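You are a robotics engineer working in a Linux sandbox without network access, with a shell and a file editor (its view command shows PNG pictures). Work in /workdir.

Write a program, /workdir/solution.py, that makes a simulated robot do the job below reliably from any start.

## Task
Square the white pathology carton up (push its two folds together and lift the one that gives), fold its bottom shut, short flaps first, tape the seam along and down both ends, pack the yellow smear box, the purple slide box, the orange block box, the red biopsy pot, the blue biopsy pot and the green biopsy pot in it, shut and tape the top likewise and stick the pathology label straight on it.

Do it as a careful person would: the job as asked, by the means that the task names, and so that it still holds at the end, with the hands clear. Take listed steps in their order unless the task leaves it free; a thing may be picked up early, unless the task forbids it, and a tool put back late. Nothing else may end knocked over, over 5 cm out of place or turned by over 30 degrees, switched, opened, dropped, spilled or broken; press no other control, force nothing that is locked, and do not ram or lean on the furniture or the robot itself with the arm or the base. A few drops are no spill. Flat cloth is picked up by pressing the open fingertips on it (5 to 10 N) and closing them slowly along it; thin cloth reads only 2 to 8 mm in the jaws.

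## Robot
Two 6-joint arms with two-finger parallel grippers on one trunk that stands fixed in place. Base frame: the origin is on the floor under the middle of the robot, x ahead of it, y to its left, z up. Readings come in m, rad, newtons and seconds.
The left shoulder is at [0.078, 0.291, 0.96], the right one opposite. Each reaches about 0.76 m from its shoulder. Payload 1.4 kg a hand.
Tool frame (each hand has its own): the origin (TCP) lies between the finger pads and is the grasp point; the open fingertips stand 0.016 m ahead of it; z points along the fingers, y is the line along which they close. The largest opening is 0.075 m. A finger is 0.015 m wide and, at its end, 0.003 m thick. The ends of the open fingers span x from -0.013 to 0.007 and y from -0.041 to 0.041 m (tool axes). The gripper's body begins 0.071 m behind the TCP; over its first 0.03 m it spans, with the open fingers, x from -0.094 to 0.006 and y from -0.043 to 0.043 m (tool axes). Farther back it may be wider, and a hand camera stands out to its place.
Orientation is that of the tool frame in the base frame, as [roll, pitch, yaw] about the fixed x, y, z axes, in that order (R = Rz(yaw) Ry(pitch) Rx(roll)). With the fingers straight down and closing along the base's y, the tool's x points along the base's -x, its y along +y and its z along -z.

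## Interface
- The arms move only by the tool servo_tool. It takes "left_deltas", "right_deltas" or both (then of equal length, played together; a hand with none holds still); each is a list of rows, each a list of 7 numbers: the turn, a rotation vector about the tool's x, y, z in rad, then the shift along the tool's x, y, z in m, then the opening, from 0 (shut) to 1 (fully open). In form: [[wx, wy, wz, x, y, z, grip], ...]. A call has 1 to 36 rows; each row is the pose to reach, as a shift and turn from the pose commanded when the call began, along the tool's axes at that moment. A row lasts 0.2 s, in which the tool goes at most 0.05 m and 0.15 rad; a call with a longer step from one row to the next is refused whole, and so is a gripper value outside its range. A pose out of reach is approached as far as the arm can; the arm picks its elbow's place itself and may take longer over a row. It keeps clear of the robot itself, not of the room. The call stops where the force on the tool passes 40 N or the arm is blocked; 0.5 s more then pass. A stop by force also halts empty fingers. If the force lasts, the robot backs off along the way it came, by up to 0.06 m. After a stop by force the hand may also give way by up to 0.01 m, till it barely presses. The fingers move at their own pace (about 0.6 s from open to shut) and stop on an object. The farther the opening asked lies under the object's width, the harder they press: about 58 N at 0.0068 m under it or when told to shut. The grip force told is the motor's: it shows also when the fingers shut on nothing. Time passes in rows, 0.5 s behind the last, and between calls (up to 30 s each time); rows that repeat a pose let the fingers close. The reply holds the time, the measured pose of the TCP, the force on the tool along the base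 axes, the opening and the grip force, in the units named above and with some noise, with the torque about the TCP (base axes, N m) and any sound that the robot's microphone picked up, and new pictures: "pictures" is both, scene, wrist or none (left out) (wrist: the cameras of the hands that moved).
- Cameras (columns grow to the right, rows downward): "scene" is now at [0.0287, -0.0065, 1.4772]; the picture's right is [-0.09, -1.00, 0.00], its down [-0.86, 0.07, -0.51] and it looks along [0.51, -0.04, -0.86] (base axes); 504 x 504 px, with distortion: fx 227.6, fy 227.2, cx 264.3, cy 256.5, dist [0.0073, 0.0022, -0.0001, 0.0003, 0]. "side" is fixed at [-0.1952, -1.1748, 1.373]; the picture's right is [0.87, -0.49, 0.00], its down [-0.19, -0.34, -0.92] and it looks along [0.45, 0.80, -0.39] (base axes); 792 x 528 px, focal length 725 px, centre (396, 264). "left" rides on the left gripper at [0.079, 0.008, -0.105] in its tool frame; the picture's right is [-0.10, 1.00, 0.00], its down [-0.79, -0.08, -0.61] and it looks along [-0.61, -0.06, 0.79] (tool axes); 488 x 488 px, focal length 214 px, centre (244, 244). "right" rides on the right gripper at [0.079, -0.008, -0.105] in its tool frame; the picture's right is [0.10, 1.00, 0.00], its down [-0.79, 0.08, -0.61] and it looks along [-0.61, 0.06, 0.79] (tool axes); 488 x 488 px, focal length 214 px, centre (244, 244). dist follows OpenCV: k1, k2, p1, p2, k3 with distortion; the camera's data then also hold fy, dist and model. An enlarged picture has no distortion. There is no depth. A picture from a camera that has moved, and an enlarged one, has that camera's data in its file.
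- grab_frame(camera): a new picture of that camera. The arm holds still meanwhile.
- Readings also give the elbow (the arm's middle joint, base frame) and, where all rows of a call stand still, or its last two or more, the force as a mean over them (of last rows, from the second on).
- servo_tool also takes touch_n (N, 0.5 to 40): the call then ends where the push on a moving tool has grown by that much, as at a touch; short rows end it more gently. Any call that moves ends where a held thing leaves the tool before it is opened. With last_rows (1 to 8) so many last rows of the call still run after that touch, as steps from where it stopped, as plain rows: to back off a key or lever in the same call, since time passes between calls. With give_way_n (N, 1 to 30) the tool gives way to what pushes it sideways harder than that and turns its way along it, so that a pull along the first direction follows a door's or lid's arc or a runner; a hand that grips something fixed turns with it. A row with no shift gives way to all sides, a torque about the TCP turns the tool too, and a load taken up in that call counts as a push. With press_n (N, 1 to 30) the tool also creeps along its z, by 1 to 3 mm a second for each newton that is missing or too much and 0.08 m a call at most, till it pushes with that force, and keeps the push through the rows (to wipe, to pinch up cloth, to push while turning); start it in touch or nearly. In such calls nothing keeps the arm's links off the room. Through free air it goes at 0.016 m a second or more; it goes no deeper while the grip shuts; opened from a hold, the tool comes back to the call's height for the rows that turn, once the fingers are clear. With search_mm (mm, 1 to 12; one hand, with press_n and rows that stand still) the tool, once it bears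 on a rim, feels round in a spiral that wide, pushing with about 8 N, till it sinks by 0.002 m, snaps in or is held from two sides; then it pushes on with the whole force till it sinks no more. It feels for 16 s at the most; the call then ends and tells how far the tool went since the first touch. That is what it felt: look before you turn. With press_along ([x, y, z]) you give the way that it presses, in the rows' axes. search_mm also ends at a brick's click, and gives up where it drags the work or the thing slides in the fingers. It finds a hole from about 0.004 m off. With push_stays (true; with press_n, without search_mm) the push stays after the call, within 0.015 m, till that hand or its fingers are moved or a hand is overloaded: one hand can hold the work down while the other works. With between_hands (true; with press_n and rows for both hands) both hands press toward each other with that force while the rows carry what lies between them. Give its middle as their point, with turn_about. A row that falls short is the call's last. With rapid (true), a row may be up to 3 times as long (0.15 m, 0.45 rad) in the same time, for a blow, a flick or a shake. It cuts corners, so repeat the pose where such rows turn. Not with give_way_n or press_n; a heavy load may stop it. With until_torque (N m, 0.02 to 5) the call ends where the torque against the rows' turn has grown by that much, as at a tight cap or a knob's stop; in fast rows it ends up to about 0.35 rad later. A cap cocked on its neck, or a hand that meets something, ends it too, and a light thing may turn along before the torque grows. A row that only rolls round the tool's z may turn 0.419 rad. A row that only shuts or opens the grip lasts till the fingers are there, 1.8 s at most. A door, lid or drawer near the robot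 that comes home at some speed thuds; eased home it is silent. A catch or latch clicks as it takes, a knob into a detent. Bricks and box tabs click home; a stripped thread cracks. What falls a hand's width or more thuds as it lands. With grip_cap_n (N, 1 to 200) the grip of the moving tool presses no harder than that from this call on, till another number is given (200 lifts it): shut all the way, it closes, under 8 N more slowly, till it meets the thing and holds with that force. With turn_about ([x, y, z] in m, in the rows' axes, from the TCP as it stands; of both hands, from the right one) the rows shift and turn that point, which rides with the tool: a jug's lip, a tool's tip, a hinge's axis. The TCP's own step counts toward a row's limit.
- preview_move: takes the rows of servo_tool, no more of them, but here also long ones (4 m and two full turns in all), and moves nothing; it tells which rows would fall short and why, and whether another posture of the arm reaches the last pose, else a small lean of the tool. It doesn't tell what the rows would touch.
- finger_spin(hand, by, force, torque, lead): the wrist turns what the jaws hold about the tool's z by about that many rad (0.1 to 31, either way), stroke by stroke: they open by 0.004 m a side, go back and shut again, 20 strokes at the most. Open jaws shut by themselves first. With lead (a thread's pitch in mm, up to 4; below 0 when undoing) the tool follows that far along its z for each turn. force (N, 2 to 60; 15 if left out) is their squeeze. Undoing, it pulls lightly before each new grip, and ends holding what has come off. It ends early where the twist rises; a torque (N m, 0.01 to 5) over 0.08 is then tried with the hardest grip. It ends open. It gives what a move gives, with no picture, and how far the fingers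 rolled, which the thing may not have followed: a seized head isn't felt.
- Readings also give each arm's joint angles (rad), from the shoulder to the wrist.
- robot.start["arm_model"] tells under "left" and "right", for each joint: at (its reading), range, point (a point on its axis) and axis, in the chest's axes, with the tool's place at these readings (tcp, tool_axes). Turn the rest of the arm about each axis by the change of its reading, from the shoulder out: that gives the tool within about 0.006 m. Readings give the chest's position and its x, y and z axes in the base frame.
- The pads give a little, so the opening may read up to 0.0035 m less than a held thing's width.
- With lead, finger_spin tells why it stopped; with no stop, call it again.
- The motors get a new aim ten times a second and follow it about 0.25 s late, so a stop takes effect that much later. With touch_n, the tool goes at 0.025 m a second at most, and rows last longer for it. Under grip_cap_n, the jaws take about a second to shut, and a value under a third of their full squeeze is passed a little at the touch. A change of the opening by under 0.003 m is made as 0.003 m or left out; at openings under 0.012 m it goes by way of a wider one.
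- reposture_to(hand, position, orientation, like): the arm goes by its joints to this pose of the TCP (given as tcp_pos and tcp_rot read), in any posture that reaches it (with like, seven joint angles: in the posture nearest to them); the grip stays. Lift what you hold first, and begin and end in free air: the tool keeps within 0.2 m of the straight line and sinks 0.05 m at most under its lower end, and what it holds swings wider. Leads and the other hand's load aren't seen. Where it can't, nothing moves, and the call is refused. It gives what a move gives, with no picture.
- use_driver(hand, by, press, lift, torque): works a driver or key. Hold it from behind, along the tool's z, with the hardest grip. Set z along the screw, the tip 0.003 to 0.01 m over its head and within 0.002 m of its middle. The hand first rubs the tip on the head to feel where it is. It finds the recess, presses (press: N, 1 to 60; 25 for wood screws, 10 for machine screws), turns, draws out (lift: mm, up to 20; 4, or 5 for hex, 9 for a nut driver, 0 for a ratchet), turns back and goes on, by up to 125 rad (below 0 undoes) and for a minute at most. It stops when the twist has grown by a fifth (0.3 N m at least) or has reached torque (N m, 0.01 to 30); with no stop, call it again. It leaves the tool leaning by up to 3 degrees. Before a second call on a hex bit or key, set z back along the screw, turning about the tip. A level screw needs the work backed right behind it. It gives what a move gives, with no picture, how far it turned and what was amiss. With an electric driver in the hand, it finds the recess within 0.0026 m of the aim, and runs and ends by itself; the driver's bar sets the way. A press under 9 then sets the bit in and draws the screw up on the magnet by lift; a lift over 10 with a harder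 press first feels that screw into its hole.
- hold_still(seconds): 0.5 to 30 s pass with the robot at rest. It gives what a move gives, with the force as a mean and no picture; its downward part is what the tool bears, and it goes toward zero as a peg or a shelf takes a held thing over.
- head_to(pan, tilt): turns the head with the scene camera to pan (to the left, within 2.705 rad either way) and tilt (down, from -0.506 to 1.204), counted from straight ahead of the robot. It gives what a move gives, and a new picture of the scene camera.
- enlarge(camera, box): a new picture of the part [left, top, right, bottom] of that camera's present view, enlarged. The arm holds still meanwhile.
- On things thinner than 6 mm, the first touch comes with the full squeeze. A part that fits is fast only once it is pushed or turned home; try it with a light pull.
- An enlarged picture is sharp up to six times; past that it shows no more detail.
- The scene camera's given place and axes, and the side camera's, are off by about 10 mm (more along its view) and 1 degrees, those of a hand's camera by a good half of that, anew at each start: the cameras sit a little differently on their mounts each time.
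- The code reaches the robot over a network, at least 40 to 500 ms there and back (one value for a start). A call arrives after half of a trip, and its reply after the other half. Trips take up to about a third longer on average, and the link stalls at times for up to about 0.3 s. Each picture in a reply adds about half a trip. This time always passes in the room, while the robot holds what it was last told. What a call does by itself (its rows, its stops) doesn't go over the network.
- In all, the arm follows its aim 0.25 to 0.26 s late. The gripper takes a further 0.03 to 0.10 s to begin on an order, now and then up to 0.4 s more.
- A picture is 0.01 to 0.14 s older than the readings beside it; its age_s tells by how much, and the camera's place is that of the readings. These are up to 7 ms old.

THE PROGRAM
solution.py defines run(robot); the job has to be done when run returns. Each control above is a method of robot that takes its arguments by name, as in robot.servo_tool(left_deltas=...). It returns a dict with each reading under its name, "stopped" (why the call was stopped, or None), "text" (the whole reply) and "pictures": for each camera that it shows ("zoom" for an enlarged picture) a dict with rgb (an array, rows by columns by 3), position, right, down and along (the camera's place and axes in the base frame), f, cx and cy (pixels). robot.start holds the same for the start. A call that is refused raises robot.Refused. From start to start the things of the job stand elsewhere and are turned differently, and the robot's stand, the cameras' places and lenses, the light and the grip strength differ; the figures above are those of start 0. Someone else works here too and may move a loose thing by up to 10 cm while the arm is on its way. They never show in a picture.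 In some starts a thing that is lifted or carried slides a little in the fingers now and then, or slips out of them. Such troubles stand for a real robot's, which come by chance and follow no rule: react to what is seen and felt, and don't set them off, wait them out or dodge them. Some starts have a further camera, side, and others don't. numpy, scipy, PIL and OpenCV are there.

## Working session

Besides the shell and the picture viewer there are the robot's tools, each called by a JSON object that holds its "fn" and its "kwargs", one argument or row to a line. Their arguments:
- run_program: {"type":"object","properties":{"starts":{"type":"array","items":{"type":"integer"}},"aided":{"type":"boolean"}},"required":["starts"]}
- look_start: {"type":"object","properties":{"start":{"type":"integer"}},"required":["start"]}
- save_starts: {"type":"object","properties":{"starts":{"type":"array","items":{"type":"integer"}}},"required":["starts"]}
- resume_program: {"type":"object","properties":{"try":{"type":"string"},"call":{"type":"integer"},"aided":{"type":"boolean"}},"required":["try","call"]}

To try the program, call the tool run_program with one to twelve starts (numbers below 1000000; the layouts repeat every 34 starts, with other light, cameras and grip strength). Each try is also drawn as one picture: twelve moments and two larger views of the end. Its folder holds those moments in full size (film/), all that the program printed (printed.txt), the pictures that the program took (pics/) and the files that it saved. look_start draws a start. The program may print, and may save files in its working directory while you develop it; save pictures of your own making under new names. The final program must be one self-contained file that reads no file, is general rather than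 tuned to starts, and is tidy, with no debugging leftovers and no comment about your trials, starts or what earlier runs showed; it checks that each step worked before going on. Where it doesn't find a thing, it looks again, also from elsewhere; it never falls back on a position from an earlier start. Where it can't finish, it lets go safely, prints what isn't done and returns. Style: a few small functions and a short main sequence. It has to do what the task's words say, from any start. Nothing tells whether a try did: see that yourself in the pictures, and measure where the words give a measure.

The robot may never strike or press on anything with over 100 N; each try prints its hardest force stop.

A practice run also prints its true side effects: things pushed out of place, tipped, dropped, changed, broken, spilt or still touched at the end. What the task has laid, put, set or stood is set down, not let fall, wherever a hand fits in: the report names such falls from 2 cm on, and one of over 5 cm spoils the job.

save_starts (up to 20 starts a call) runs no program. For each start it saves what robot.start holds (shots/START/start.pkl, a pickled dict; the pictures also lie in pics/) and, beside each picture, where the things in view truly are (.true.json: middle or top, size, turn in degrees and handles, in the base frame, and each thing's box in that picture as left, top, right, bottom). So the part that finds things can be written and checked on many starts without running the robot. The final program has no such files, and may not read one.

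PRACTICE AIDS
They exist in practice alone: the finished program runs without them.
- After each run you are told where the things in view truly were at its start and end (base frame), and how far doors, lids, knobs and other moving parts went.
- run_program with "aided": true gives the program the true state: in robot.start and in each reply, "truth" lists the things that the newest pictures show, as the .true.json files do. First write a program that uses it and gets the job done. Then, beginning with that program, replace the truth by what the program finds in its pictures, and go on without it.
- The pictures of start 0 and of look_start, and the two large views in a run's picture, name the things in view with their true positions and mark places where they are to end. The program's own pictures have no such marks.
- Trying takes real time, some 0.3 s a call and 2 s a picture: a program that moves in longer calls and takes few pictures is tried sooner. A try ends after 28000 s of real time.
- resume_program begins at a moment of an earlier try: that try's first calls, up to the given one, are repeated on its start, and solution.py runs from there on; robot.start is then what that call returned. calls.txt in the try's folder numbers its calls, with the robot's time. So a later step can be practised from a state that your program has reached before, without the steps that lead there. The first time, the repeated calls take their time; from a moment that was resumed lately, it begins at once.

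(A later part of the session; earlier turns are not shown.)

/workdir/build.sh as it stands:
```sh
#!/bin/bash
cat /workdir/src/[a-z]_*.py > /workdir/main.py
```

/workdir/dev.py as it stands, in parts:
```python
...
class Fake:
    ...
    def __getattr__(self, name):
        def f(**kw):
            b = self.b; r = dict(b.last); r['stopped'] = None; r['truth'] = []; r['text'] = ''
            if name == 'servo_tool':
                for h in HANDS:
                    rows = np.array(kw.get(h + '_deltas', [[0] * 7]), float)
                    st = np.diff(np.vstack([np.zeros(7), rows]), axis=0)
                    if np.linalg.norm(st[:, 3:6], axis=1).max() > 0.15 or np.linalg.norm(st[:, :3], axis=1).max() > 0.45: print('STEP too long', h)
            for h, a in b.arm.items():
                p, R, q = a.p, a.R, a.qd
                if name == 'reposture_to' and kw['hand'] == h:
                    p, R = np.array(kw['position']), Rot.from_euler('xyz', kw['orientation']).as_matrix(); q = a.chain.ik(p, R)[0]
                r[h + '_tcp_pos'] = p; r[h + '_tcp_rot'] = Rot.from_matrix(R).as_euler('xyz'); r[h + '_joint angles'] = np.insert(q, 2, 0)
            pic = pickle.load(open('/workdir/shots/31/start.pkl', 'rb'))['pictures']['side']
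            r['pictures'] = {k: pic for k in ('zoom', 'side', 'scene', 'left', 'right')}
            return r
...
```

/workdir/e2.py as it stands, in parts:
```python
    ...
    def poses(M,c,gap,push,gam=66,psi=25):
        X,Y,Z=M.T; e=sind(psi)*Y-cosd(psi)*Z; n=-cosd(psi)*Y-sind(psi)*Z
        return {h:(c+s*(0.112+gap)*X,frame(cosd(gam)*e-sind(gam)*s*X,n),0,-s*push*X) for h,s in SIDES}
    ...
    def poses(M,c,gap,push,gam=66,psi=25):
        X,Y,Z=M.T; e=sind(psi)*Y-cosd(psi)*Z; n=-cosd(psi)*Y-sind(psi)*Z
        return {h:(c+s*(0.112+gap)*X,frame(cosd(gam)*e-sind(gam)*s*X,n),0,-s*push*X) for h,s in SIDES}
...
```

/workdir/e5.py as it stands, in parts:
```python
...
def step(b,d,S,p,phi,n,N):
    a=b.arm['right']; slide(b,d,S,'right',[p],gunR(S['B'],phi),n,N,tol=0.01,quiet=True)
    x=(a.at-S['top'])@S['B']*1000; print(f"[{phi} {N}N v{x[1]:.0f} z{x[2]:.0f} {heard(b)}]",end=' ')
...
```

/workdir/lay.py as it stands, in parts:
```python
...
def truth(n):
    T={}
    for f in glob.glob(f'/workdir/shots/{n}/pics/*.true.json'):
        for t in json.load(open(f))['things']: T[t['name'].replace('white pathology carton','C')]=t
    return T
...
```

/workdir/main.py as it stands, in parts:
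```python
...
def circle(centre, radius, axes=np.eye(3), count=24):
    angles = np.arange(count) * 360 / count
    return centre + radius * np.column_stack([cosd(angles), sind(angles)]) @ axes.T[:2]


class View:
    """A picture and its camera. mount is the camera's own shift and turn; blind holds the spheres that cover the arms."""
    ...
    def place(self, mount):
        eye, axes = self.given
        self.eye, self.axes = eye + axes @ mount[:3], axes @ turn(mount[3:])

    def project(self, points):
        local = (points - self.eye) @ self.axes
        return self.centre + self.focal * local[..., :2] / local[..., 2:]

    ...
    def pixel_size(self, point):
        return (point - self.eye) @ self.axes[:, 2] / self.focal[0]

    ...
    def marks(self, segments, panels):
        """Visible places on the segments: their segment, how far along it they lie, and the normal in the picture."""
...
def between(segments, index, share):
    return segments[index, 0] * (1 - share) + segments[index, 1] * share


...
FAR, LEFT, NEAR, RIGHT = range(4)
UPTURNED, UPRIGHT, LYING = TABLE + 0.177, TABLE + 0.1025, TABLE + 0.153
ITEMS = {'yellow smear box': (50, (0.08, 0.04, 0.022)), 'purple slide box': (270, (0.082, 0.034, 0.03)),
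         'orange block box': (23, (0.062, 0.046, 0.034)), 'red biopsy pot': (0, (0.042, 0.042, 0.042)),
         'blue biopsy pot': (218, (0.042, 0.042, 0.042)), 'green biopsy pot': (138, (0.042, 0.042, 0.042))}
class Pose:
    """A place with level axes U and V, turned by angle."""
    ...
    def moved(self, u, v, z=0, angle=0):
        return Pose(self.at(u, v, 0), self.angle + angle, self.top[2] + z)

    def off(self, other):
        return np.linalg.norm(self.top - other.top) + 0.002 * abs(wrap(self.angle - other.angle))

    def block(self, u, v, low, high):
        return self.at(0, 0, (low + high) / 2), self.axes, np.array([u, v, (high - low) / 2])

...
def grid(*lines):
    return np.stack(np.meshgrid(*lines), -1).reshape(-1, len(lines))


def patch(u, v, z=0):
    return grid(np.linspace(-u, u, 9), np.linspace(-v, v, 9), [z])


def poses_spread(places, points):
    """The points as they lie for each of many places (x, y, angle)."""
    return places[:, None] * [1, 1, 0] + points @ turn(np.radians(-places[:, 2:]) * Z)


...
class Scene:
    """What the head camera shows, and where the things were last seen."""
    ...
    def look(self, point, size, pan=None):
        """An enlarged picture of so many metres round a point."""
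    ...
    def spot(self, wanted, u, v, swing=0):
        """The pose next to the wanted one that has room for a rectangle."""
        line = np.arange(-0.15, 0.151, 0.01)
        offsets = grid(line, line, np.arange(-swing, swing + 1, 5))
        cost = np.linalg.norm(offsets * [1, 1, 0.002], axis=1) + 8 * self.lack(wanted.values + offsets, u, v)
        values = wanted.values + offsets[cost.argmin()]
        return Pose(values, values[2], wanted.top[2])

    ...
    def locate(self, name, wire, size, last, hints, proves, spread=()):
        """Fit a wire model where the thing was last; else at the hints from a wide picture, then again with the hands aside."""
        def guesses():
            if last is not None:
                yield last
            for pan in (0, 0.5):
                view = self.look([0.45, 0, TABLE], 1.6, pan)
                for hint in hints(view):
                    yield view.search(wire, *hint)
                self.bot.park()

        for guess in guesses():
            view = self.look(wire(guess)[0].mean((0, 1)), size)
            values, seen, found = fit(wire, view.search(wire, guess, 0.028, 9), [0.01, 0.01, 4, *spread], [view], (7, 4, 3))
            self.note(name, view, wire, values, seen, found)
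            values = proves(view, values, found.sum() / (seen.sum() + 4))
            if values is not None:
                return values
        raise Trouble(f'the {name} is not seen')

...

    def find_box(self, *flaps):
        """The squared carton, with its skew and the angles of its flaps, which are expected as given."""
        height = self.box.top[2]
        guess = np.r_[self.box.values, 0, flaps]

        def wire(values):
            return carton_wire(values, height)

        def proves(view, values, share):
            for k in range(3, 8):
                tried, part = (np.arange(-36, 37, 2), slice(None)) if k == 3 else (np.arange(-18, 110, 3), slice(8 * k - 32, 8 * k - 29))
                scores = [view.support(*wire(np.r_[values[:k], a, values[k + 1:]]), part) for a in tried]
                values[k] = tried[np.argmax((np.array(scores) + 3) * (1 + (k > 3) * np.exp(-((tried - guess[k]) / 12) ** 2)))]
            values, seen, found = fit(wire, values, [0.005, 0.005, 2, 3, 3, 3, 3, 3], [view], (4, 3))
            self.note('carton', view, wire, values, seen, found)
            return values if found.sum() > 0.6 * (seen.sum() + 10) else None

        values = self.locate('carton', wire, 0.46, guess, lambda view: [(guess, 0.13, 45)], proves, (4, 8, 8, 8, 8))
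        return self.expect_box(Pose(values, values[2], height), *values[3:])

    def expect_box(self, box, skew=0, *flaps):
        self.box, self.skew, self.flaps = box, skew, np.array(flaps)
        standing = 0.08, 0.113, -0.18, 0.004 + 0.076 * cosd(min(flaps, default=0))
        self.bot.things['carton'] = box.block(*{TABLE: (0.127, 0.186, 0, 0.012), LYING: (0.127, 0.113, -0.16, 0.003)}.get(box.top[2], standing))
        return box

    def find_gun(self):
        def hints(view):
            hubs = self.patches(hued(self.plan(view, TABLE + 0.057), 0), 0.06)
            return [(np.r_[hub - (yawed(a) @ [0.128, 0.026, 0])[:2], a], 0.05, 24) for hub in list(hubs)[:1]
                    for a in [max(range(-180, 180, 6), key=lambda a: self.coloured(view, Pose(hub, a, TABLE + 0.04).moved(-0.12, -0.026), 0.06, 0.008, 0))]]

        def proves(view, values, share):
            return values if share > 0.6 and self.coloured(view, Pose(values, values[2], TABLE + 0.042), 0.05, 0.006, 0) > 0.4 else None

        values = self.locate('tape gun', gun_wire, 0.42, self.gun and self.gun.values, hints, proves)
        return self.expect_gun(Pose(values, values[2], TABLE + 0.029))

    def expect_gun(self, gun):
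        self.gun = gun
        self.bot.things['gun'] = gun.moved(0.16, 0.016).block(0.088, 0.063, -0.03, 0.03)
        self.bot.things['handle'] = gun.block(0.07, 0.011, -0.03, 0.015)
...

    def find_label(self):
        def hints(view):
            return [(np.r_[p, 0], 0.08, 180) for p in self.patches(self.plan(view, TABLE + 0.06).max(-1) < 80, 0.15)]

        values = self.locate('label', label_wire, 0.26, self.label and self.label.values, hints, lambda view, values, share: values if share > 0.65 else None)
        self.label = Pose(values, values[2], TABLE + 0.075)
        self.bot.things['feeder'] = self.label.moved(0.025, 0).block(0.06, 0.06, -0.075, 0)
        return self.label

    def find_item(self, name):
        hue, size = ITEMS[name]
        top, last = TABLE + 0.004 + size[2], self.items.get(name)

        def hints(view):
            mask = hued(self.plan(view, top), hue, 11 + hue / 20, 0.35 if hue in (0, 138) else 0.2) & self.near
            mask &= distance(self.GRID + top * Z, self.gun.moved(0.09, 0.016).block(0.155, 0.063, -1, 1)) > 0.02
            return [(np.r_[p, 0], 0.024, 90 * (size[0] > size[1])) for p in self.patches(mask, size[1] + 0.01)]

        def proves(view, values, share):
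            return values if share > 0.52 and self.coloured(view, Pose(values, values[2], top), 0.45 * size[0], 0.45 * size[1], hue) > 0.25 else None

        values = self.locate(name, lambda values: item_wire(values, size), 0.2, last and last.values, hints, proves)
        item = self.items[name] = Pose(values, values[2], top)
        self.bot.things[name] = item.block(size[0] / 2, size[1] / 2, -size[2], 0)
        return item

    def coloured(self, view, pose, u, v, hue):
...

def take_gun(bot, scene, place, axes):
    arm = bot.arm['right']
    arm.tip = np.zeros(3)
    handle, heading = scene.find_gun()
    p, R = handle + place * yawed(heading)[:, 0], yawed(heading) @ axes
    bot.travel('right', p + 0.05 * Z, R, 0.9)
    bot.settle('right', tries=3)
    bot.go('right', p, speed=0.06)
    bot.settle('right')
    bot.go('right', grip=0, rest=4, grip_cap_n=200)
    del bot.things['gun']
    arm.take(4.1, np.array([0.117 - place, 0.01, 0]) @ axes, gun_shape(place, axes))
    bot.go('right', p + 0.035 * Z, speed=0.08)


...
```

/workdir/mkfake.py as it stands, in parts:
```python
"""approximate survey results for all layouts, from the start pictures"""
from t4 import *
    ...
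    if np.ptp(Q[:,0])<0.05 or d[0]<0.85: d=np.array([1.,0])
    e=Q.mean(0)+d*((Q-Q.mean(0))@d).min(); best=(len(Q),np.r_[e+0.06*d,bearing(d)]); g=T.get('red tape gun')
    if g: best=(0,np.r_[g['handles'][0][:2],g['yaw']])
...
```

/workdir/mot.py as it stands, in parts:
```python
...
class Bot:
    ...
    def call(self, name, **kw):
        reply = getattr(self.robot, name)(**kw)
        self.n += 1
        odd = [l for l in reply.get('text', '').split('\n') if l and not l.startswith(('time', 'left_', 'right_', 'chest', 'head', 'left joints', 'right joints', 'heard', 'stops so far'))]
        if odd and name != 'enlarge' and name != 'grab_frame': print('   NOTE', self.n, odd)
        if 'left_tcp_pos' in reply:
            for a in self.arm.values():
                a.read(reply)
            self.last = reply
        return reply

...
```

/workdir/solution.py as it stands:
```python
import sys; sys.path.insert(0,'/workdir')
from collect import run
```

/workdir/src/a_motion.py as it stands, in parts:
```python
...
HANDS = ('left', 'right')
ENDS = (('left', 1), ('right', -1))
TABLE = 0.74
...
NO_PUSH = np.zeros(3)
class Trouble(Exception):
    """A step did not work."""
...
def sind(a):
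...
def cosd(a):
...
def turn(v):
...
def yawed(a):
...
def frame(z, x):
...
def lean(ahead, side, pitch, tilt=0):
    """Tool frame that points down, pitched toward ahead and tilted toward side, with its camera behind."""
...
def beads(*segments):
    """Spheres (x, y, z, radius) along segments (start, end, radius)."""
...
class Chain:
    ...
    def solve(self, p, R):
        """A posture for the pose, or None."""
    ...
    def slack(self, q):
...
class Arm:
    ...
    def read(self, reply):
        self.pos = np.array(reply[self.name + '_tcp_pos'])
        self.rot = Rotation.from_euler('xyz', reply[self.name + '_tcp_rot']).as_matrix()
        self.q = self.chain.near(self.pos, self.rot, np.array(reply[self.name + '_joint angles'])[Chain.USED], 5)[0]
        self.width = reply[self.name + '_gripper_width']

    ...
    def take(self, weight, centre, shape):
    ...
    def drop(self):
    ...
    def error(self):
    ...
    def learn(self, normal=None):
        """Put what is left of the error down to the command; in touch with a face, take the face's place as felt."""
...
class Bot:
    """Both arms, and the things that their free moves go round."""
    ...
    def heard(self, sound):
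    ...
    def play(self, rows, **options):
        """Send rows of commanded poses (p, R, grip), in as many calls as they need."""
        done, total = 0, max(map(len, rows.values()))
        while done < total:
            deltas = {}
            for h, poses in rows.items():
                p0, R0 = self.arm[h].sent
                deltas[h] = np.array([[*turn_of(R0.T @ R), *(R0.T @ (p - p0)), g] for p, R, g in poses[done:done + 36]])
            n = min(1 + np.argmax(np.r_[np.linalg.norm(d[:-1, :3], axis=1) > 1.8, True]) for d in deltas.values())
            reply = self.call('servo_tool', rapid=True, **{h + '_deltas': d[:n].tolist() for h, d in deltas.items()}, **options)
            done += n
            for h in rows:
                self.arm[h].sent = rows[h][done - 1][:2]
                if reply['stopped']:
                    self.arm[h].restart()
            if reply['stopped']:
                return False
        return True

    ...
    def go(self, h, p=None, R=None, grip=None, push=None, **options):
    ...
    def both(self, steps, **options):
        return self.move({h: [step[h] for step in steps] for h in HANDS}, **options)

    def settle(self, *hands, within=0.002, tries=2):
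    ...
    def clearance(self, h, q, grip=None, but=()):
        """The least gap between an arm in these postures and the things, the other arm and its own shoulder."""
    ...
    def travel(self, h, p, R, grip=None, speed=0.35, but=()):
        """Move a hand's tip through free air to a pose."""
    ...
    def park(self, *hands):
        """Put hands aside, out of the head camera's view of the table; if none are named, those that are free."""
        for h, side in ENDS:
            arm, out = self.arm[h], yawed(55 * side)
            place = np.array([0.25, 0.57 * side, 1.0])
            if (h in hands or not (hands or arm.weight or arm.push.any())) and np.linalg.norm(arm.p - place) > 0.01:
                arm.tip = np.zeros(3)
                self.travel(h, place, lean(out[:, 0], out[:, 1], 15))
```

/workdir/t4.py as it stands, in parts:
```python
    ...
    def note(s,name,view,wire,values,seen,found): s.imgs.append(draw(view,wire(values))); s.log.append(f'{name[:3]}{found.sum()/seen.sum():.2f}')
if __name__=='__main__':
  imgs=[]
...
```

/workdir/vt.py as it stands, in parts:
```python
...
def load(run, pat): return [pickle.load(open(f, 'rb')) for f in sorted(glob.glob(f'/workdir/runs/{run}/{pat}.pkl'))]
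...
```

```bash
cd /workdir; sed -i 's/self\.note(name, view, wire, values, seen, found)/dev("fit", name, view, wire, values, seen, found)/; s/self\.note(.carton., view, wire, values, seen, found)/dev("fit", "carton2", view, wire, values, seen, found)/' src/b_scene.py
cat > src/c_job.py <<'P'


# ---------------------------------------------------------------- the carton

TIP = np.array([-0.0035, 0, 0.016])
FOLDING, TAPING = Pose((0.425, 0), 20, 0), Pose((0.497, -0.025), 54, 0)


def approach(bot, find, poses):
    """Bring hands to the poses (p, R, grip) that belong to a thing, and look again from there until it stays where it is."""
    thing, before = find(), None
    for _ in range(5):
        for h, pose in poses(thing).items():
            bot.travel(h, *pose[:3])
        if before is not None and thing.off(before) < 0.012:
            bot.settle(*poses(thing), tries=3)
            return thing
        before, thing = thing, find()
    raise Trouble('a thing does not stay in its place')


def slide_flat(bot, scene):
    """Press on the flat carton with both hands and slide it to where they can get at its folds."""
    goal = scene.spot(Pose((0.42, 0), 5, TABLE), 0.11, 0.2, 25)

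    def pressing(flat, share=0, z=0.05, force=0):
        swing = np.clip(goal.angle - flat.angle, -45, 45)
        line = Pose(flat.top + share * (goal.top - flat.top), swing * (share - 0.5), TABLE)
        return {h: (line.at(0, 0.1 * s, z), lean(line.U, -s * line.V, 25, 20), 0, -force * Z) for h, s in ENDS}

    for _ in range(4):
        if scene.find_flat().off(goal) < 0.03:
            return
        bot.use(TIP)
        flat = approach(bot, scene.find_flat, pressing)
        bot.both([pressing(flat, 0, 0.009), pressing(flat, 0, 0.009, 6)], speed=0.04)
        bot.both([pressing(flat, share, 0.009, 6) for share in (0.3, 0.7, 1.03)], speed=0.05)
        bot.both([pressing(flat, 1, 0.009), pressing(flat, 1)], speed=0.08)
        scene.expect_box(Pose(goal.top, flat.angle + np.clip(goal.angle - flat.angle, -45, 45), TABLE))


def square_up(bot, scene):
    """Push the two folds together, lift the right one and fold it past square, as it springs back."""
    left, right = bot.arm['left'], bot.arm['right']

    def at_folds(flat, z=0.05):
        R = lean(flat.U, flat.V, 20)
        return {'left': (flat.at(0, 0.195, z + 0.003), turn(-np.radians(38) * flat.U) @ R, 0),
                'right': (flat.at(0, -0.193, z), turn(np.radians(16) * flat.U) @ R, 1)}

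    left.tip, right.tip = np.array([0.002, -0.003, 0.016]), np.array([0.002, -0.0375, 0.016])
    flat = approach(bot, scene.find_flat, at_folds)
    X = -flat.V
    bot.both([at_folds(flat, 0.02)])
    bot.settle()
    bot.move({h: [pose, (None, None, None, -3 * Z)] for h, pose in at_folds(flat, 0).items()}, speed=0.03)
    pl, pr = np.r_[left.goal[:2], left.at[2]], np.r_[right.goal[:2], right.at[2] + 0.008]
    bot.go('right', pr, push=NO_PUSH, speed=0.03)
    bot.settle('right', within=0.0007, tries=3)
    bot.move({'left': [(pl + 0.008 * X,)], 'right': [(pr - 0.018 * X,)]}, speed=0.01)
    bot.move({'left': [(None, None, None, 4 * X - 2 * Z)], 'right': [(None, None, None, -4 * X)]}, speed=0.03)
    pr, span = right.at.copy(), np.linalg.norm(right.at - left.at)
    for force in range(8, 33, 4):
        up = min(0.025, (force - 4) * 0.003)
        along = force * (X + up / 0.37 * Z)
        bot.move({'left': [(None, None, None, along - 2 * Z)], 'right': [(pr + up * Z, None, None, -along)]}, speed=0.03)
        dev('squeeze', force, span, span - np.linalg.norm(right.at - left.at), right.at[2] - pr[2])
        if span - np.linalg.norm(right.at - left.at) > 0.012:
            break

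    def fold(a, push):
        R = turn(np.radians(np.interp(a, [40, 140], [16, 30])) * flat.U) @ lean(flat.U, flat.V, 20)
        return pr + 0.15 * ((cosd(a) - 1) * X + sind(a) * Z) - 0.012 * Z, R, None, push

    bot.move({'left': [(None, None, None, 4 * X - 3 * Z)], 'right': [fold(20, -4 * X)]}, speed=0.03)
    bot.move({'left': [(None, None, None, 2 * X - 3 * Z)], 'right': [fold(a, -2 * X - (a > 60) * 2 * Z) for a in range(20, 86, 5)]}, speed=0.06)
    bot.go('right', push=-X - 6 * Z)
    bot.move({'left': [(None, None, None, NO_PUSH), (left.goal - 0.03 * X + 0.04 * Z,), (left.goal - 0.1 * X + 0.12 * Z,)]})
    bot.move({'right': [fold(a, -X - 5 * Z) for a in range(90, 141, 5)]}, speed=0.06)
    dev('overfolded')
    bot.move({'right': [fold(a, -3 * Z) for a in range(140, 84, -5)]}, speed=0.08)
    bot.move({'right': [(fold(a, 0)[0] + way, None, None, NO_PUSH) for a, way in ((85, 0.005 * Z), (75, 0.012 * Z), (85, 0.05 * (X + Z)))]}, speed=0.05)
    scene.expect_box(flat.moved(0, 0.075).raised(LYING))
    bot.park()


def stand_up(bot, scene, rim):
    """Pinch the upper flap at the lying carton's near end, and stand the carton with that end up."""
    arm, h = bot.arm['right'], 'right'
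    box = scene.spot(FOLDING.raised(rim), 0.0765, 0.1115)

    def pinch(U, pitch):
        return frame(sind(pitch) * U - cosd(pitch) * Z, np.cross(U, Z))

    def at_flap(tube, back=0.05, down=0.025):
        R = pinch(tube.U, 55)
        return {h: (tube.at(-0.0505 - back, 0, -down) - 0.056 * R[:, 2], R, 1)}

    def tilted(a, up):
        tall = rim - TABLE + 0.068
        p = box.at(0.153 * cosd(a) - tall * sind(a) - 0.0765, 0, TABLE - rim + tall * cosd(a) + 0.153 * sind(a) + up)
        return p, pinch(box.U, 25 - 0.25 * a)

    arm.tip = np.zeros(3)
    tube = approach(bot, scene.find_box, at_flap)
    bot.both([at_flap(tube, 0), at_flap(tube, 0, 0)], speed=0.06)
    bot.go(h, grip=0, rest=7, grip_cap_n=20)
    bot.move({h: [(arm.goal + 0.11 * Z,), tilted(20, 0.03)]}, speed=0.12)
    dev('carried')
    bot.move({h: [tilted(20, -0.002)]}, speed=0.04)
    bot.go(h, grip=0.4, rest=2, grip_cap_n=200)
    bot.move({h: [tilted(a, -0.005) for a in (15, 8, 0)]}, speed=0.06)
    bot.go(h, arm.goal - 0.06 * arm.R[:, 2], grip=0.6)
    scene.expect_box(box)
    bot.park()


def on_flap(hinge, inward, R, a, force, grip=0, radius=0.057):
    """The fingertip's waypoint for pressing a flap to a degrees from upright."""
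    along, out = sind(a) * inward + cosd(a) * Z, sind(a) * Z - cosd(a) * inward
    gap = 0.002 + 0.0095 * abs(R[:, 0] @ out) + 0.003 * abs(R[:, 1] @ out)
    return hinge + radius * along + gap * out, R, grip, -force * out


def plough(bot, scene, h, side):
    """Push a short flap in, with the other hand behind the carton."""
    other = HANDS[h == 'left']

    def ready(box):
        n = -side * box.V
        R = lean(-n, box.U, 53, 15) if other == 'left' else lean(-n, box.U, 35, 20) @ yawed(180)
        return {other: (box.at(0, -0.149 * side, -0.04), R, 1),
                h: (box.at(0.012, 0.1865 * side, 0.035), lean(n, box.U, 2.5 * side - 7.5, 25), 0)}

    bot.use(TIP)
    box = approach(bot, scene.find_box, ready)
    U, n, R = box.U, -side * box.V, bot.arm[h].R
    hinge, stop = box.at(0.012, 0.1115 * side, 0), box.at(0, -0.119 * side, -0.04)
    bot.go(other, stop, speed=0.1)
    bot.settle()
    way = [(hinge - 0.045 * n + 0.033 * Z,), (hinge - 0.015 * n + 0.033 * Z, R, 0, 2.5 * n - 3 * Z), (hinge + 0.02 * n + 0.033 * Z,)]
    way += [on_flap(hinge, n, R, 60, 4.5)] + [on_flap(hinge, n, lean(n, U, 0, 20), a, 4.5) for a in (75, 90)]
    bot.move({h: way, other: [(stop, None, 1, -f * n) for f in (0, 2, 2, 1.5, 0.5, 0)]}, speed=0.04)
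    dev('ploughed')
    bot.move({h: [on_flap(hinge, n, lean(n, U, 0, 20), a, 0) for a in (70, 50)] + [(hinge + 0.11 * Z - 0.03 * n, lean(n, U, 20, 30))],
              other: [(stop,), (stop,), (stop + 0.04 * n + 0.03 * Z,)]}, speed=0.1)
    scene.expect_flap(LEFT if side > 0 else RIGHT, 45)


def fold_short_flaps(bot, scene):
    """Plough each short flap in, then fold both far past square, as they spring back."""
    def pressed(box, a, force, up=0):
        pitch = np.interp(a, [110, 135, 160], [38, 32, 19])
        return {h: on_flap(box.at(0.012, 0.1115 * s, up), -s * box.V, lean(-s * box.V, box.U, pitch, 17), a, force, radius=0.06) for h, s in ENDS}

    for h, side in ENDS[::-1]:
        plough(bot, scene, h, side)
    bot.use(TIP)
    box = approach(bot, scene.find_box, lambda box: pressed(box, 30, 0, 0.03))
    bot.both([pressed(box, 45, 0), pressed(box, 70, 4)] + [pressed(box, a, a / 24) for a in (90, 105, 120, 135)], speed=0.05, rest=2)
    dev('overfolded')
    bot.both([pressed(box, a, 0) for a in (110, 90, 75)] + [pressed(box, 75, 0, 0.085)], speed=0.1)
    for flap in (LEFT, RIGHT):
        scene.expect_flap(flap, 80)
    bot.park()


def pinched(box, side, a, back=0, down=0):
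    """The left hand's waypoint for holding a long flap by its left end, folded to a degrees."""
    along = cosd(a) * Z - side * sind(a) * box.U
    R = frame(-cosd(25) * box.V - sind(25) * along, -along)
    return box.at(0.0765 * side, 0.084, 0) + 0.042 * along - back * R[:, 2], R, None, -down * Z


def pinch_flap(bot, scene, side):
    bot.arm['left'].tip = TIP
    box = approach(bot, scene.find_box, lambda box: {'left': (*pinched(box, side, 0, 0.06)[:2], 0.5)})
    bot.move({'left': [pinched(box, side, 0)]}, speed=0.08)
    bot.go('left', grip=0, rest=6, grip_cap_n=30)
    return box


def leave_flap(bot, box, side, a):
    bot.go('left', grip=0.4, rest=3, grip_cap_n=200)
    bot.move({'left': [pinched(box, side, a, 0.06)]})


def shift_box(bot, scene, place):
    """Pinch the far long flap and slide the carton to a new place."""
    bot.park('right')
    box = scene.spot(place.raised(pinch_flap(bot, scene, 1).top[2]), 0.0765, 0.1115)
    bot.move({'left': [pinched(box, 1, 0)]}, speed=0.06, spin=0.3)
    leave_flap(bot, scene.expect_box(box, 0, scene.flaps), 1, 0)


def fold_long_flaps(bot, scene):
    """Fold each long flap with a pinch; for the first, the right fingers keep the short flaps out of its way."""
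    for side in (1, -1):
        bot.park('right')
        box = pinch_flap(bot, scene, side)
        if side == 1:
            bot.arm['right'].tip = TIP
            bot.travel('right', box.at(-0.012, 0, 0.1), lean(box.U, box.V, 36), 1)
            bot.go('right', box.at(-0.012, 0, 0.035))
            bot.settle('right')
            bot.go('right', box.at(-0.012, 0, -0.018), speed=0.05)
        bot.move({'left': [pinched(box, side, a, 0, 4) for a in (15, 30, 45)]}, speed=0.05, spin=0.4)
        if side == 1:
            bot.move({'right': [(box.at(-0.015, 0, 0.1),), (box.at(-0.06, -0.06, 0.13),)]})
        bot.move({'left': [pinched(box, side, a, 0, 4) for a in (60, 72, 83, 83)] + [pinched(box, side, a) for a in (65, 45)]}, spin=0.4)
        leave_flap(bot, box, side, 45)
        scene.expect_flap(FAR if side > 0 else NEAR, 40)


def hold_shut(bot, scene):
    bot.arm['left'].tip = TIP
    box = approach(bot, scene.find_box, lambda box: {'left': (box.at(0, 0.06, 0.085), lean(-box.V, box.U, 38), 1)})
    bot.move({'left': [(box.at(0, 0.06, 0.04),), (box.at(0, 0.06, 0.025), None, 0.9, -6 * Z), (box.at(0, 0.06, 0.01), None, 0.7, -18 * Z)]}, speed=0.04, rest=3)
    scene.expect_box(box, 0, [90] * 4)
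    dev('held')


def tip_over(bot, scene):
    """Lift the carton by the near top corners of its ends, between two finger pads, and let it down on its far side."""
    tube = scene.spot(Pose((0.4865, 0), 8, LYING), 0.15, 0.113)
    edge = tube.moved(-0.1265, 0).raised(TABLE)

    def held(p, angle, pitch, gap=0, force=5):
        U, V, _ = yawed(angle).T
        ahead, behind = sind(pitch) * U - cosd(pitch) * Z, -cosd(pitch) * U - sind(pitch) * Z
        return {h: (p + s * (0.113 + gap) * V, frame(cosd(32) * ahead - s * sind(32) * V, behind), 1, -s * force * V) for h, s in ENDS}

    def corner(a):
        return edge.at(0.21 * sind(a - 40), 0, 0.21 * cosd(a - 40))

    bot.park()
    for h, s in ENDS:
        bot.arm[h].tip = np.array([-0.003, s * 0.0375, 0.016])
    box = approach(bot, scene.find_box, lambda box: held(box.at(-0.073, 0, -0.003), box.angle, 55, 0.02))
    start = box.at(-0.058, 0, -0.018)
    bot.both([held(start, box.angle, 55, 0.012, 0)], speed=0.06)
    bot.settle()
    bot.both([held(start, box.angle, 55, 0, 0), held(start, box.angle, 55)], speed=0.03)
    lift = [held(np.r_[(start + (corner(54) - start) * t)[:2], corner(min(54 * t, 40))[2] + 0.012], box.angle + (edge.angle - box.angle) * t, 55 - 40 * t)
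            for t in np.linspace(0, 1, 7)[1:]]
    bot.both(lift + [held(corner(a), edge.angle, 15) for a in range(54, 91, 9)], speed=0.05)
    dev('tipped')
    bot.both([held(corner(90), edge.angle, 15, 0, 0), held(corner(90), edge.angle, 15, 0.02, 0), held(corner(90) + 0.06 * Z, edge.angle, 30, 0.04, 0)], speed=0.08)
    scene.expect_box(tube)
    bot.park()
P
cat > src/d_tape.py <<'P'


# ---------------------------------------------------------------- the tape

GRIPPED = np.diag([1., -1, -1])
DOWN = np.diag([-1., 1, -1])


def gun_shape(place, axes):
    """Spheres that cover the tape gun, for a tool that is at place on its handle with these axes."""
    roll = [((0.126 + 0.04 * cosd(a), 0.025 + 0.04 * sind(a), z) for z in (-0.015, 0.015)) for a in range(0, 360, 45)]
    shape = beads(((-0.05, 0, 0), (0.07, 0, 0), 0.015), ((0.2345, -0.034, -0.016), (0.2345, -0.034, 0.016), 0.013),
                  ((0.07, 0, -0.023), (0.23, -0.03, -0.023), 0.006), *[(*ends, 0.014) for ends in roll])
    return np.column_stack([(shape[:, :3] - [place, 0, 0]) @ axes, shape[:, 3]])


def on_handle(gun, place, axes, up=0):
    """The right hand's pose on the handle of the lying gun."""
    return gun.at(place, 0, up), gun.axes @ axes


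def take_gun(bot, scene, place, axes):
    arm = bot.arm['right']
    arm.tip = np.zeros(3)
    gun = approach(bot, scene.find_gun, lambda gun: {'right': (*on_handle(gun, place, axes, 0.05), 0.9)})
    bot.go('right', *on_handle(gun, place, axes), speed=0.06)
    bot.settle('right')
    bot.go('right', grip=0, rest=4, grip_cap_n=200)
    del bot.things['gun'], bot.things['handle']
    arm.take(4.1, np.array([0.117 - place, 0.01, 0]) @ axes, gun_shape(place, axes))
    bot.go('right', *on_handle(gun, place, axes, 0.035), speed=0.08)


def lay_gun(bot, scene, place, axes, gun):
    arm = bot.arm['right']
    arm.tip = np.zeros(3)
    p, R = on_handle(gun, place, axes)
    bot.travel('right', p + 0.035 * Z, R, speed=0.15)
    bot.settle('right')
    bot.go('right', p + 0.003 * Z, speed=0.05)
    arm.drop()
    bot.move({'right': [(p,), (p,), (p, R, 0.8), (p,), (p,), (p + 0.06 * Z,)]})
    scene.expect_gun(gun)


def gun_rest(bot, scene):
    """A free place where the hand can take the gun either way round."""
    arm = bot.arm['right']
    radius, facing, roll = grid(np.arange(0.24, 0.45, 0.02), np.arange(-90, 50, 3), [-104, -90, -76, 76, 90, 104]).T
    places = np.column_stack([arm.chain.points[0, :2] + radius[:, None] * np.column_stack([cosd(facing), sind(facing)]), facing + roll])
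    points = np.vstack([patch(0.06, 0.055) + [0.13, 0.025, 0], patch(0.04, 0.025) + [0.21, -0.025, 0], patch(0.06, 0.025)]) + (TABLE + 0.025) * Z
    work = [scene.spot(pose, 0.0765, 0.1115).block(0.085, 0.125, 0, 1) for pose in (FOLDING, TAPING)]
    room = scene.room(poses_spread(places, points), np.arange(len(points)) < 81, [scene.box.block(0.08, 0.115, -1, 1), *work])
    cost = 10 * (0.045 - room).clip(0) + 0.2 * np.linalg.norm(places[:, :2] - scene.home.top[:2], axis=1)
    for values in places[cost.argsort()[:300]]:
        gun = Pose(values, values[2], TABLE + 0.029)
        postures = [arm.chain.solve(*on_handle(gun, 0.035, axes, up)) for axes in (DOWN, GRIPPED) for up in (0, 0.06)]
        if all(q is not None and arm.chain.slack(q) > 0.08 and bot.clearance('right', q, 0.9, ('table', 'gun', 'handle')) > 0.015 for q in postures):
            dev('rest', gun.values, room[(places == values).all(1)][0])
            return gun
    raise Trouble('there is no room to turn the tape gun')


def turn_gun(bot, scene):
    """Lay the gun so that the hand can take it the other way round, which the wrist needs for taping."""
    scene.rest = gun_rest(bot, scene)
    take_gun(bot, scene, 0.03, DOWN)
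    lay_gun(bot, scene, 0.03, DOWN, scene.rest)


def return_gun(bot, scene):
    take_gun(bot, scene, 0.03, DOWN)
    lay_gun(bot, scene, 0.03, DOWN, scene.home)


def roll_along(bot, stops, into, force):
    """Roll the tape on along a face through the stops (p, R), at the depth that is felt."""
    arm = bot.arm['right']
    for p, R in stops:
        bot.go('right', p + into * ((arm.goal - p) @ into), R, push=force * into, speed=0.04, rest=0)
        arm.learn(into)
        dev('roll', (arm.at - p) @ into)
        if abs((arm.goal - p) @ into) > 0.022:
            raise Trouble('the roller lost the carton')


def tape(bot, scene):
    """Run one strip up the right end, along the seam and down the left end, and cut it."""
    left, right = bot.arm['left'], bot.arm['right']
    bot.park('right')
    take_gun(bot, scene, 0.04, GRIPPED)
    hold_shut(bot, scene)
    box = scene.find_box()
    U, V = box.U, box.V
    right.tip = np.array([0.2345 - 0.04, -0.034, 0.002]) @ GRIPPED

    def gun(tilt):
        return np.column_stack([-Z, -V, -U]) @ yawed(tilt) @ GRIPPED

    def at(v, z):
        return box.at(-aside, v, z)

    aside = 0.004
    bot.travel('right', at(-0.165, -0.047), gun(-25), speed=0.18)
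    bot.settle('right', tries=3)
    dev('roller')
    bot.go('right', at(-0.128, -0.05), speed=0.04)
    roll_along(bot, [(at(-0.125, z), gun(-25)) for z in (-0.05, -0.04, -0.03, -0.02, -0.01)], V, 7)
    p = right.goal
    bot.move({'right': [(p + 0.01 * Z, None, None, 4 * V), (p + 0.02 * Z, None, None, V), (p + 0.028 * Z + 0.008 * V, None, None, NO_PUSH),
                        (p + 0.025 * Z + 0.022 * V,)]}, speed=0.03)
    roll_along(bot, [(at(-0.098, 0.014), gun(-25))], -Z, 3)
    roll_along(bot, [(at(v, 0.014), gun(-25)) for v in (-0.096, -0.08, -0.06, -0.04, -0.02)], -Z, 8)
    beside = lean(-V, U, 42, -22)
    bot.move({'left': [(None, None, None, NO_PUSH), (left.goal + 0.025 * Z,), (box.at(0.062, 0.03, 0.03), beside, 0), (box.at(0.062, 0, 0.015),)]}, speed=0.08)
    bot.settle('left')
    bot.move({'left': [(box.at(0.062, 0, 0.003),), (None, None, None, -24 * Z)]}, speed=0.04)
    dev('beside')
    roll_along(bot, [(at(v, 0.014), gun(tilt)) for v, tilt in ((0, -20), (0.02, -10), (0.04, 0), (0.06, 15), (0.08, 30), (0.098, 42))], -Z, 8)
    dev('roller')
    p = right.goal
    bot.move({'right': [(p + 0.008 * V, None, None, -3 * Z), (p + 0.02 * V, None, None, NO_PUSH), (p + 0.036 * V - 0.006 * Z, gun(50)),
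                        (p + 0.032 * V - 0.026 * Z, gun(54))]}, speed=0.03)
    roll_along(bot, [(at(0.125, -0.014), gun(54))], -V, 2)
    roll_along(bot, [(at(0.125, z), gun(54)) for z in (-0.014, -0.024, -0.034, -0.044, -0.052)], -V, 6)
    dev('rolled')
    for tilt in (45, 36, 28):
        bot.go('right', R=gun(tilt), push=-4 * V, spin=0.3)
        dev('cut', tilt)
        if bot.heard('snap'):
            break
    bot.move({'right': [(None, None, None, NO_PUSH), (right.goal + 0.03 * V, gun(45)), (right.goal + 0.03 * V + 0.1 * Z, gun(20))]}, speed=0.08)
    dev('taped')
    bot.move({'left': [(None, None, None, NO_PUSH), (left.goal + 0.04 * (Z + U),)]})
    bot.park('left')
    lay_gun(bot, scene, 0.04, GRIPPED, scene.rest)
P
cat > src/z_main.py <<'P'


def survey(bot, scene):
    bot.park()
    scene.calibrate()
    scene.survey()


STEPS = [('survey', survey), ('slide', slide_flat), ('square', square_up),
         ('stand', lambda bot, scene: stand_up(bot, scene, UPTURNED)),
         ('shorts', fold_short_flaps), ('gunturn', turn_gun),
         ('shift', lambda bot, scene: shift_box(bot, scene, TAPING)),
         ('longs', fold_long_flaps), ('tape', tape), ('tipover', tip_over),
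         ('stand2', lambda bot, scene: stand_up(bot, scene, UPRIGHT)),
         ('shorts2', fold_short_flaps),
         ('shift2', lambda bot, scene: shift_box(bot, scene, TAPING)),
         ('longs2', fold_long_flaps), ('tape2', tape), ('gunback', return_gun)]
P
python - <<'P'
f='/workdir/src/b_scene.py'; s=open(f).read()
s=s.replace("""    def off(self, other):""","""    def raised(self, height):
        return Pose(self.top, self.angle, height)

    def off(self, other):""")
s=s.replace('''    def find_box(self, *flaps):
        """The squared carton, with its skew and the angles of its flaps, which are expected as given."""
        height = self.box.top[2]
        guess = np.r_[self.box.values, 0, flaps]''','''    def find_box(self):
        """The squared carton, with its skew and the angles of its flaps."""
        height = self.box.top[2]
        guess = np.r_[self.box.values, self.skew, self.flaps]''')
s=s.replace("height), *values[3:])","height), values[3], values[4:])")
s=s.replace("skew=0, *flaps):\n        self.box, self.skew, self.flaps = box, skew, np.array(flaps)","skew=0, flaps=(0, 0, 0, 0)):\n        self.box, self.skew, self.flaps = box, skew, np.array(flaps, float)")
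s=s.replace("min(flaps, default=0)","min(flaps)")
s=s.replace("    def find_gun(self):","""    def expect_flap(self, flap, angle):
        self.flaps[flap] = angle
        self.expect_box(self.box, self.skew, self.flaps)

    def find_gun(self):""")
open(f,'w').write(s)
f='/workdir/src/a_motion.py'; s=open(f).read()
s=s.replace("""        return self.move({h: [step[h] for step in steps] for h in HANDS}, **options)
""","""        return self.move({h: [step[h] for step in steps] for h in steps[0]}, **options)

    def use(self, tip):
        for arm in self.arm.values():
            arm.tip = tip
""")
s=s.replace("""                arm.tip = np.zeros(3)
                self.travel(h, place, lean(out[:, 0], out[:, 1], 15))""","""                R = lean(out[:, 0], out[:, 1], 15)
                self.travel(h, place + R @ arm.tip, R)""")
open(f,'w').write(s)
P
cat > h.py <<'P'
"""dev harness"""
import os, sys, pickle, json, time, traceback
from PIL import Image
import main as m
from main import *
np.set_printoptions(precision=3, suppress=True, linewidth=200)
def ii(v): return '[' + ' '.join(str(int(round(x))) for x in np.ravel(v)) + ']'
def short(n): return n.replace('white pathology carton', 'C')
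def conf(): return json.load(open('/workdir/conf.json'))
G = {}
def line():
    f = sys._getframe(2)
    while f.f_code.co_name in ('go', 'both', 'track', 'move', 'travel', 'approach', 'park'): f = f.f_back
    return f'{f.f_code.co_name[:8]}:{f.f_lineno}'
class DevBot(Bot):
    def __init__(self, robot):
        self.n = 0; self.T = {}; self.fresh = []; self.stage = ''; self.worst = {}; self.pn = 0
        Bot.__init__(self, robot); self.upd(robot.start); self.side = robot.start['pictures'].get('side')
    @property
    def fake(self): return isinstance(self.robot, Fake)
    def upd(self, r):
        if r.get('pictures') and r.get('truth') is not None:
            self.fresh = [short(t['name']) for t in r['truth']]
            for t in r['truth']: self.T[short(t['name'])] = t
    def call(self, name, **kw):
        reply = Bot.call(self, name, **kw); self.n += 1; self.upd(reply)
        odd = [l for l in reply.get('text', '').split('\n') if l and not l.startswith(('time', 'left_', 'right_', 'chest', 'head', 'left joints', 'right joints', 'heard', 'stops so far'))]
        if odd and name not in ('enlarge', 'grab_frame', 'head_to'): print('   NOTE', self.n, self.stage, str(odd)[:200])
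        if self.heard('thud') or self.heard('crack'): print('   SOUND', self.n, self.stage, self.sounds())
        return reply
    def move(self, paths, **kw):
        ok = Bot.move(self, paths, **kw)
        if self.fake:
            for h in paths:
                but = [k for k in self.things if k in ('carton', 'table', *G.get('skip', ()))] + (['gun', 'handle'] if line().startswith(('take_gun', 'lay_gun')) else [])
                g = float(self.clearance(h, self.arm[h].wanted, but=but)); s = self.arm[h].chain.slack(self.arm[h].wanted)
                if os.environ.get('GAPS'): print(line(), h[0], round(g, 3), round(s, 2), end=' | ')
                for key, val in ((h[0] + 'gap', g), (h[0] + 'slack', s)):
                    if val < self.worst.get(key, (9,))[0]: self.worst[key] = (round(float(val), 3), line())
        return ok
    def sounds(self): return ' '.join(l[7:] for l in self.last['text'].split('\n') if l.startswith('heard'))
    def angles(self):
        T = self.T; return ' '.join(f"{''.join(w[0] for w in k.split()[1:])}={T[k]['now']:.0f}" for k in sorted(self.fresh) if 'now' in T[k] and k.startswith('C '))
    def save(self, name, rgb, **data):
        Image.fromarray(rgb).save(f'p{self.pn:03d}_{name}.png')
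        if data: pickle.dump(dict(data, truth={k: self.T[k] for k in self.fresh}, q={h: (a.q, a.width) for h, a in self.arm.items()}, stage=self.stage), open(f'p{self.pn:03d}_{name}.pkl', 'wb'))
        self.pn += 1
def peek(name, P, size=0.5, cam='side'):
    bot, scene = G['bot'], G['scene']; P = np.array(P, float)
    if cam in HANDS: pic = bot.call('grab_frame', camera=cam)['pictures'][cam]
    elif cam == 'side' and bot.side:
        v = View(bot.side, np.zeros(6)); u, w = v.project(P); H, W = v.rgb.shape[:2]; h = min(size / 2 / v.pixel_size(P), W / 2 - 1); hv = h * H / W
        u = np.clip(u, h, W - h); w = np.clip(w, hv, H - hv); pic = bot.call('enlarge', camera=cam, box=[int(u - h), int(w - hv), int(u + h), int(w + hv)])['pictures']['zoom']
    else: pic = scene.look(P, size).picture
    bot.save(name, pic['rgb'], pic=pic, mount=scene.mount, gains=scene.gains, box=scene.box)
def draw(view, out, col=(255, 0, 255)):
    img = np.ascontiguousarray(view.rgb.clip(0, 255).astype(np.uint8)); i, s, n = view.marks(*out)
    for u, v in view.project(between(out[0], i, s)): cv2.circle(img, (int(u + .5), int(v + .5)), 1, col, -1)
    return img
def dev(tag, *x):
    bot, scene = G['bot'], G['scene']; talk = bot.stage in conf()['talk']
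    if tag == 'rest' and (talk or bot.fake): bot.worst['rest'] = (ii(x[0] * [100, 100, 1]), round(float(x[1]), 3))
    if bot.fake: return
    if tag == 'fit':
        name, view, wire, values, seen, found = x; share = found.sum() / (seen.sum() + 1e-9)
        if name != 'carton': bot.save('fit_' + name.split()[0], draw(view, wire(values)), pic=view.picture, blind=view.blind, mount=scene.mount, gains=scene.gains, values=values, box=scene.box, flaps=getattr(scene, 'flaps', None))
        if name != 'carton' and (talk or share < 0.66): print('   fit', bot.pn - 1, name[:8], f'{share:.2f}/{seen.sum():.0f}', ii(values * np.r_[1000, 1000, np.ones(len(values) - 2)]), bot.angles() if name == 'carton2' else '')
        return
    if not talk or tag == 'rest': return
    if tag == 'roll': print(f'[{x[0]*1000:.0f} {bot.sounds()}]', end=''); return
    if tag == 'say': print('  ', *x); return
    snd = bot.sounds(); offs = [h[0] + ii((a.at - a.goal) * 1000) for h, a in bot.arm.items() if a.push.any() or a.weight or a.error() > 0.004]
    if tag == 'roller':
        a = bot.arm['right']; peek(tag, a.at + 0.08 * Z, 0.42, 'scene'); g = bot.T.get('red tape gun')
        if 'red tape gun' in bot.fresh:
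            H, C = np.array(g['handles'][0]), np.array(g['centre']); R = a.rot @ GRIPPED; H0 = a.pos - R @ [0.04, 0, 0]; dH, dC = H - H0, C - H0 - R @ [0.0937, 0.016, 0]
            print('   roller true-reading', ii((dH + (dC - dH) * 2.5) @ scene.box.axes * 1000))
        return
    if tag == 'peek': tag = x[0]; peek(*x); x = ()
    else: peek(tag, scene.box.top, 0.55)
    t = bot.T.get('C', {}); print('  ', bot.pn - 1, tag, *[np.round(v, 3) for v in x], snd, bot.angles(), *((t['centre'], t['yaw'], t['tilt']) if 'C' in bot.fresh else ()), *offs)
m.dev = dev
class DevScene(Scene):
    def view(self, picture):
        v = Scene.view(self, picture); v.picture = picture; return v
class FakeScene(Scene):
    def calibrate(self): pass
    def survey(self):
        D = pickle.load(open(f'/workdir/fake/{self.layout}.pkl', 'rb')); self.free, self.inside = D['free'], D['inside']
        self.expect_box(D['box']); self.home = self.expect_gun(D['gun']); self.expect_label(D['label'])
        for k, p in D['items'].items(): self.expect_item(k, p)
    def find_flat(self): return self.box
    def find_box(self): return self.box
    def find_gun(self): return self.gun
    def find_label(self): return self.label
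    def find_item(self, name): return self.items[name]
class Fake:
    def __init__(self, start): self.start = start; self.bot = None
    def __getattr__(self, name):
        def f(**kw):
            r = dict(self.bot.last, stopped=None, truth=None, text='', pictures={})
            if name == 'servo_tool':
                for h in HANDS:
                    st = np.diff(np.vstack([np.zeros(7), kw.get(h + '_deltas', [[0] * 7])]), axis=0)
                    if np.linalg.norm(st[:, 3:6], axis=1).max() > 0.15 or np.linalg.norm(st[:, :3], axis=1).max() > 0.45: print('STEP too long', h, self.bot.stage)
            for h, a in self.bot.arm.items():
                r[h + '_tcp_pos'] = a.p; r[h + '_tcp_rot'] = Rotation.from_matrix(a.R).as_euler('xyz'); r[h + '_joint angles'] = np.insert(a.wanted, 2, 0)
            return r
        return f
def staged(robot, layout=None, quiet=False):
    C = conf(); steps = list(m.STEPS); names = [n for n, f in steps]; fake = isinstance(robot, Fake); log = []
    if C.get('only'): steps = [(n, getattr(m, n, None) or dict(steps)[n]) for n in C['only']]
    if C['from'] and not quiet:
        run, stage = C['from'].split(); bot, scene = pickle.load(open(f'/workdir/{run}/ck_{stage}.pkl', 'rb')); bot.robot = robot; bot.pn = 0
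        if not C.get('only'): steps = steps[names.index(stage) + 1:]
        if fake: scene.__class__ = FakeScene
    else:
        bot = DevBot(robot); scene = (FakeScene if fake else DevScene)(bot); scene.layout = layout
    if fake: robot.bot = bot
    G.update(bot=bot, scene=scene)
    for name, f in steps:
        bot.stage = name; bot.worst = {}; t = time.time()
        try: f(bot, scene)
        except Trouble as e:
            tb = [x for x in traceback.extract_tb(e.__traceback__) if x.name not in ('staged', '<lambda>', 'go', 'both', 'move', 'travel', 'reach', 'route', '<listcomp>')]
            msg = f"FAIL {name} {' '.join(f'{x.name[:8]}:{x.lineno}' for x in tb)} {e}"
            if quiet: return log + [msg]
            print(msg, 'call', bot.n); break
        if not fake: bot.robot = None; pickle.dump((bot, scene), open(f'ck_{name}.pkl', 'wb')); bot.robot = robot
        if quiet: log += [f'{name} {k}{v}' for k, v in bot.worst.items() if k == 'rest' and v[1] < 0.015 or k[1:] == 'gap' and v[0] < float(os.environ.get('G', -0.003)) or k[1:] == 'slack' and v[0] < float(os.environ.get('S', 0.01))]
        elif fake: print('==', name, *[f'{k}={v[0]}@{v[1]}' for k, v in bot.worst.items()], f'{time.time() - t:.1f}s')
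        else: print(f'== {name} {bot.n}', end=' ' if name not in C['talk'] else '\n')
        if name == C['until']: break
    return log
def dry(n, quiet=True):
    import h
    return h.staged(h.Fake(pickle.load(open(f'/workdir/shots/{n}/start.pkl', 'rb'))), n, quiet)
if __name__ == '__main__':
    if sys.argv[1:] == ['all']:
        import multiprocessing
        with multiprocessing.Pool(os.cpu_count()) as pool:
            for n, log in enumerate(pool.map(dry, range(34))):
                if log: print(n, *[l.replace("'", '') for l in log], sep=' | ')
    else: dry(int(sys.argv[1]) if len(sys.argv) > 1 else 31, False)
P
python - <<'P'
f='/workdir/src/b_scene.py'; s=open(f).read()
s=s.replace("""        self.label = Pose(values, values[2], TABLE + 0.075)
        self.bot.things['feeder'] = self.label.moved(0.025, 0).block(0.06, 0.06, -0.075, 0)
        return self.label
""","""        return self.expect_label(Pose(values, values[2], TABLE + 0.075))

    def expect_label(self, label):
        self.label, self.bot.things['feeder'] = label, label.moved(0.025, 0).block(0.06, 0.06, -0.075, 0)
        return label
""")
s=s.replace("""        item = self.items[name] = Pose(values, values[2], top)
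        self.bot.things[name] = item.block(size[0] / 2, size[1] / 2, -size[2], 0)
        return item
""","""        return self.expect_item(name, Pose(values, values[2], top))

    def expect_item(self, name, item):
        size = ITEMS[name][1]
        self.items[name], self.bot.things[name] = item, item.block(size[0] / 2, size[1] / 2, -size[2], 0)
        return item
""")
open(f,'w').write(s)
P
cat > go.sh <<'P'
#!/bin/bash
# go.sh "runs/N stage"|"" until "talk,stages" [start|all]: build, configure the dev stub, dry run; ONLY=a,b picks the steps
cd /workdir; ./build.sh; export OMP_NUM_THREADS=1 OPENBLAS_NUM_THREADS=1
printf "import sys; sys.path.insert(0,'/workdir')\nfrom h import staged\ndef run(robot): staged(robot)\n" > solution.py
python - "$1" "$2" "$3" "$ONLY" <<'Q'
import sys,json; json.dump({'from':sys.argv[1],'until':sys.argv[2],'talk':sys.argv[3].split(','),'only':[s for s in sys.argv[4].split(',') if s]},open('/workdir/conf.json','w'))
Q
[ "$4" = none ] || python h.py $4 2>&1 | tail -${TAIL:-36} | cut -c1-${CUT:-220}
P
nproc; ./go.sh "" gunback "" 31
```

```text
2
== survey 0.0s
== slide lgap=0.112@slide_fl:894 lslack=1.182@slide_fl:894 rgap=0.044@slide_fl:893 rslack=0.781@slide_fl:893 0.3s
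== square lgap=0.019@square_u:913 lslack=0.561@square_u:935 rgap=0.04@square_u:913 rslack=0.478@square_u:939 0.3s
== stand rgap=0.078@stand_up:963 rslack=0.083@stand_up:970 0.4s
== shorts lgap=0.036@fold_sho:1017 lslack=0.405@plough:1000 rgap=0.036@fold_sho:1017 rslack=0.303@fold_sho:1019 0.4s
== gunturn rest=[28 -39 55]@0.046 rgap=0.044@take_gun:1133 rslack=0.697@lay_gun:1147 0.3s
== shift lgap=0.123@pinch_fl:1035 lslack=0.619@pinch_fl:1036 0.1s
== longs lgap=0.023@fold_lon:1064 lslack=0.486@leave_fl:1042 rgap=0.055@fold_lon:1063 rslack=0.345@fold_lon:1066 0.3s
== tape rgap=0.007@roll_alo:1187 rslack=0.261@lay_gun:1149 lgap=0.021@tape:1222 lslack=0.871@tape:1241 0.7s
== tipover lgap=0.07@tip_over:1098 lslack=0.481@tip_over:1098 rgap=0.078@tip_over:1100 rslack=0.277@tip_over:1098 0.3s
== stand2 rgap=0.073@stand_up:963 rslack=0.309@stand_up:965 0.2s
== shorts2 lgap=0.011@plough:1000 lslack=0.464@plough:1002 rgap=0.004@plough:996 rslack=0.474@plough:1002 0.4s
== shift2 lgap=0.049@pinch_fl:1036 lslack=0.487@leave_fl:1042 0.1s
FAIL longs2 fold_lon:1067 the left hand cannot reach [0.45  0.053 0.85 ] call 235
```

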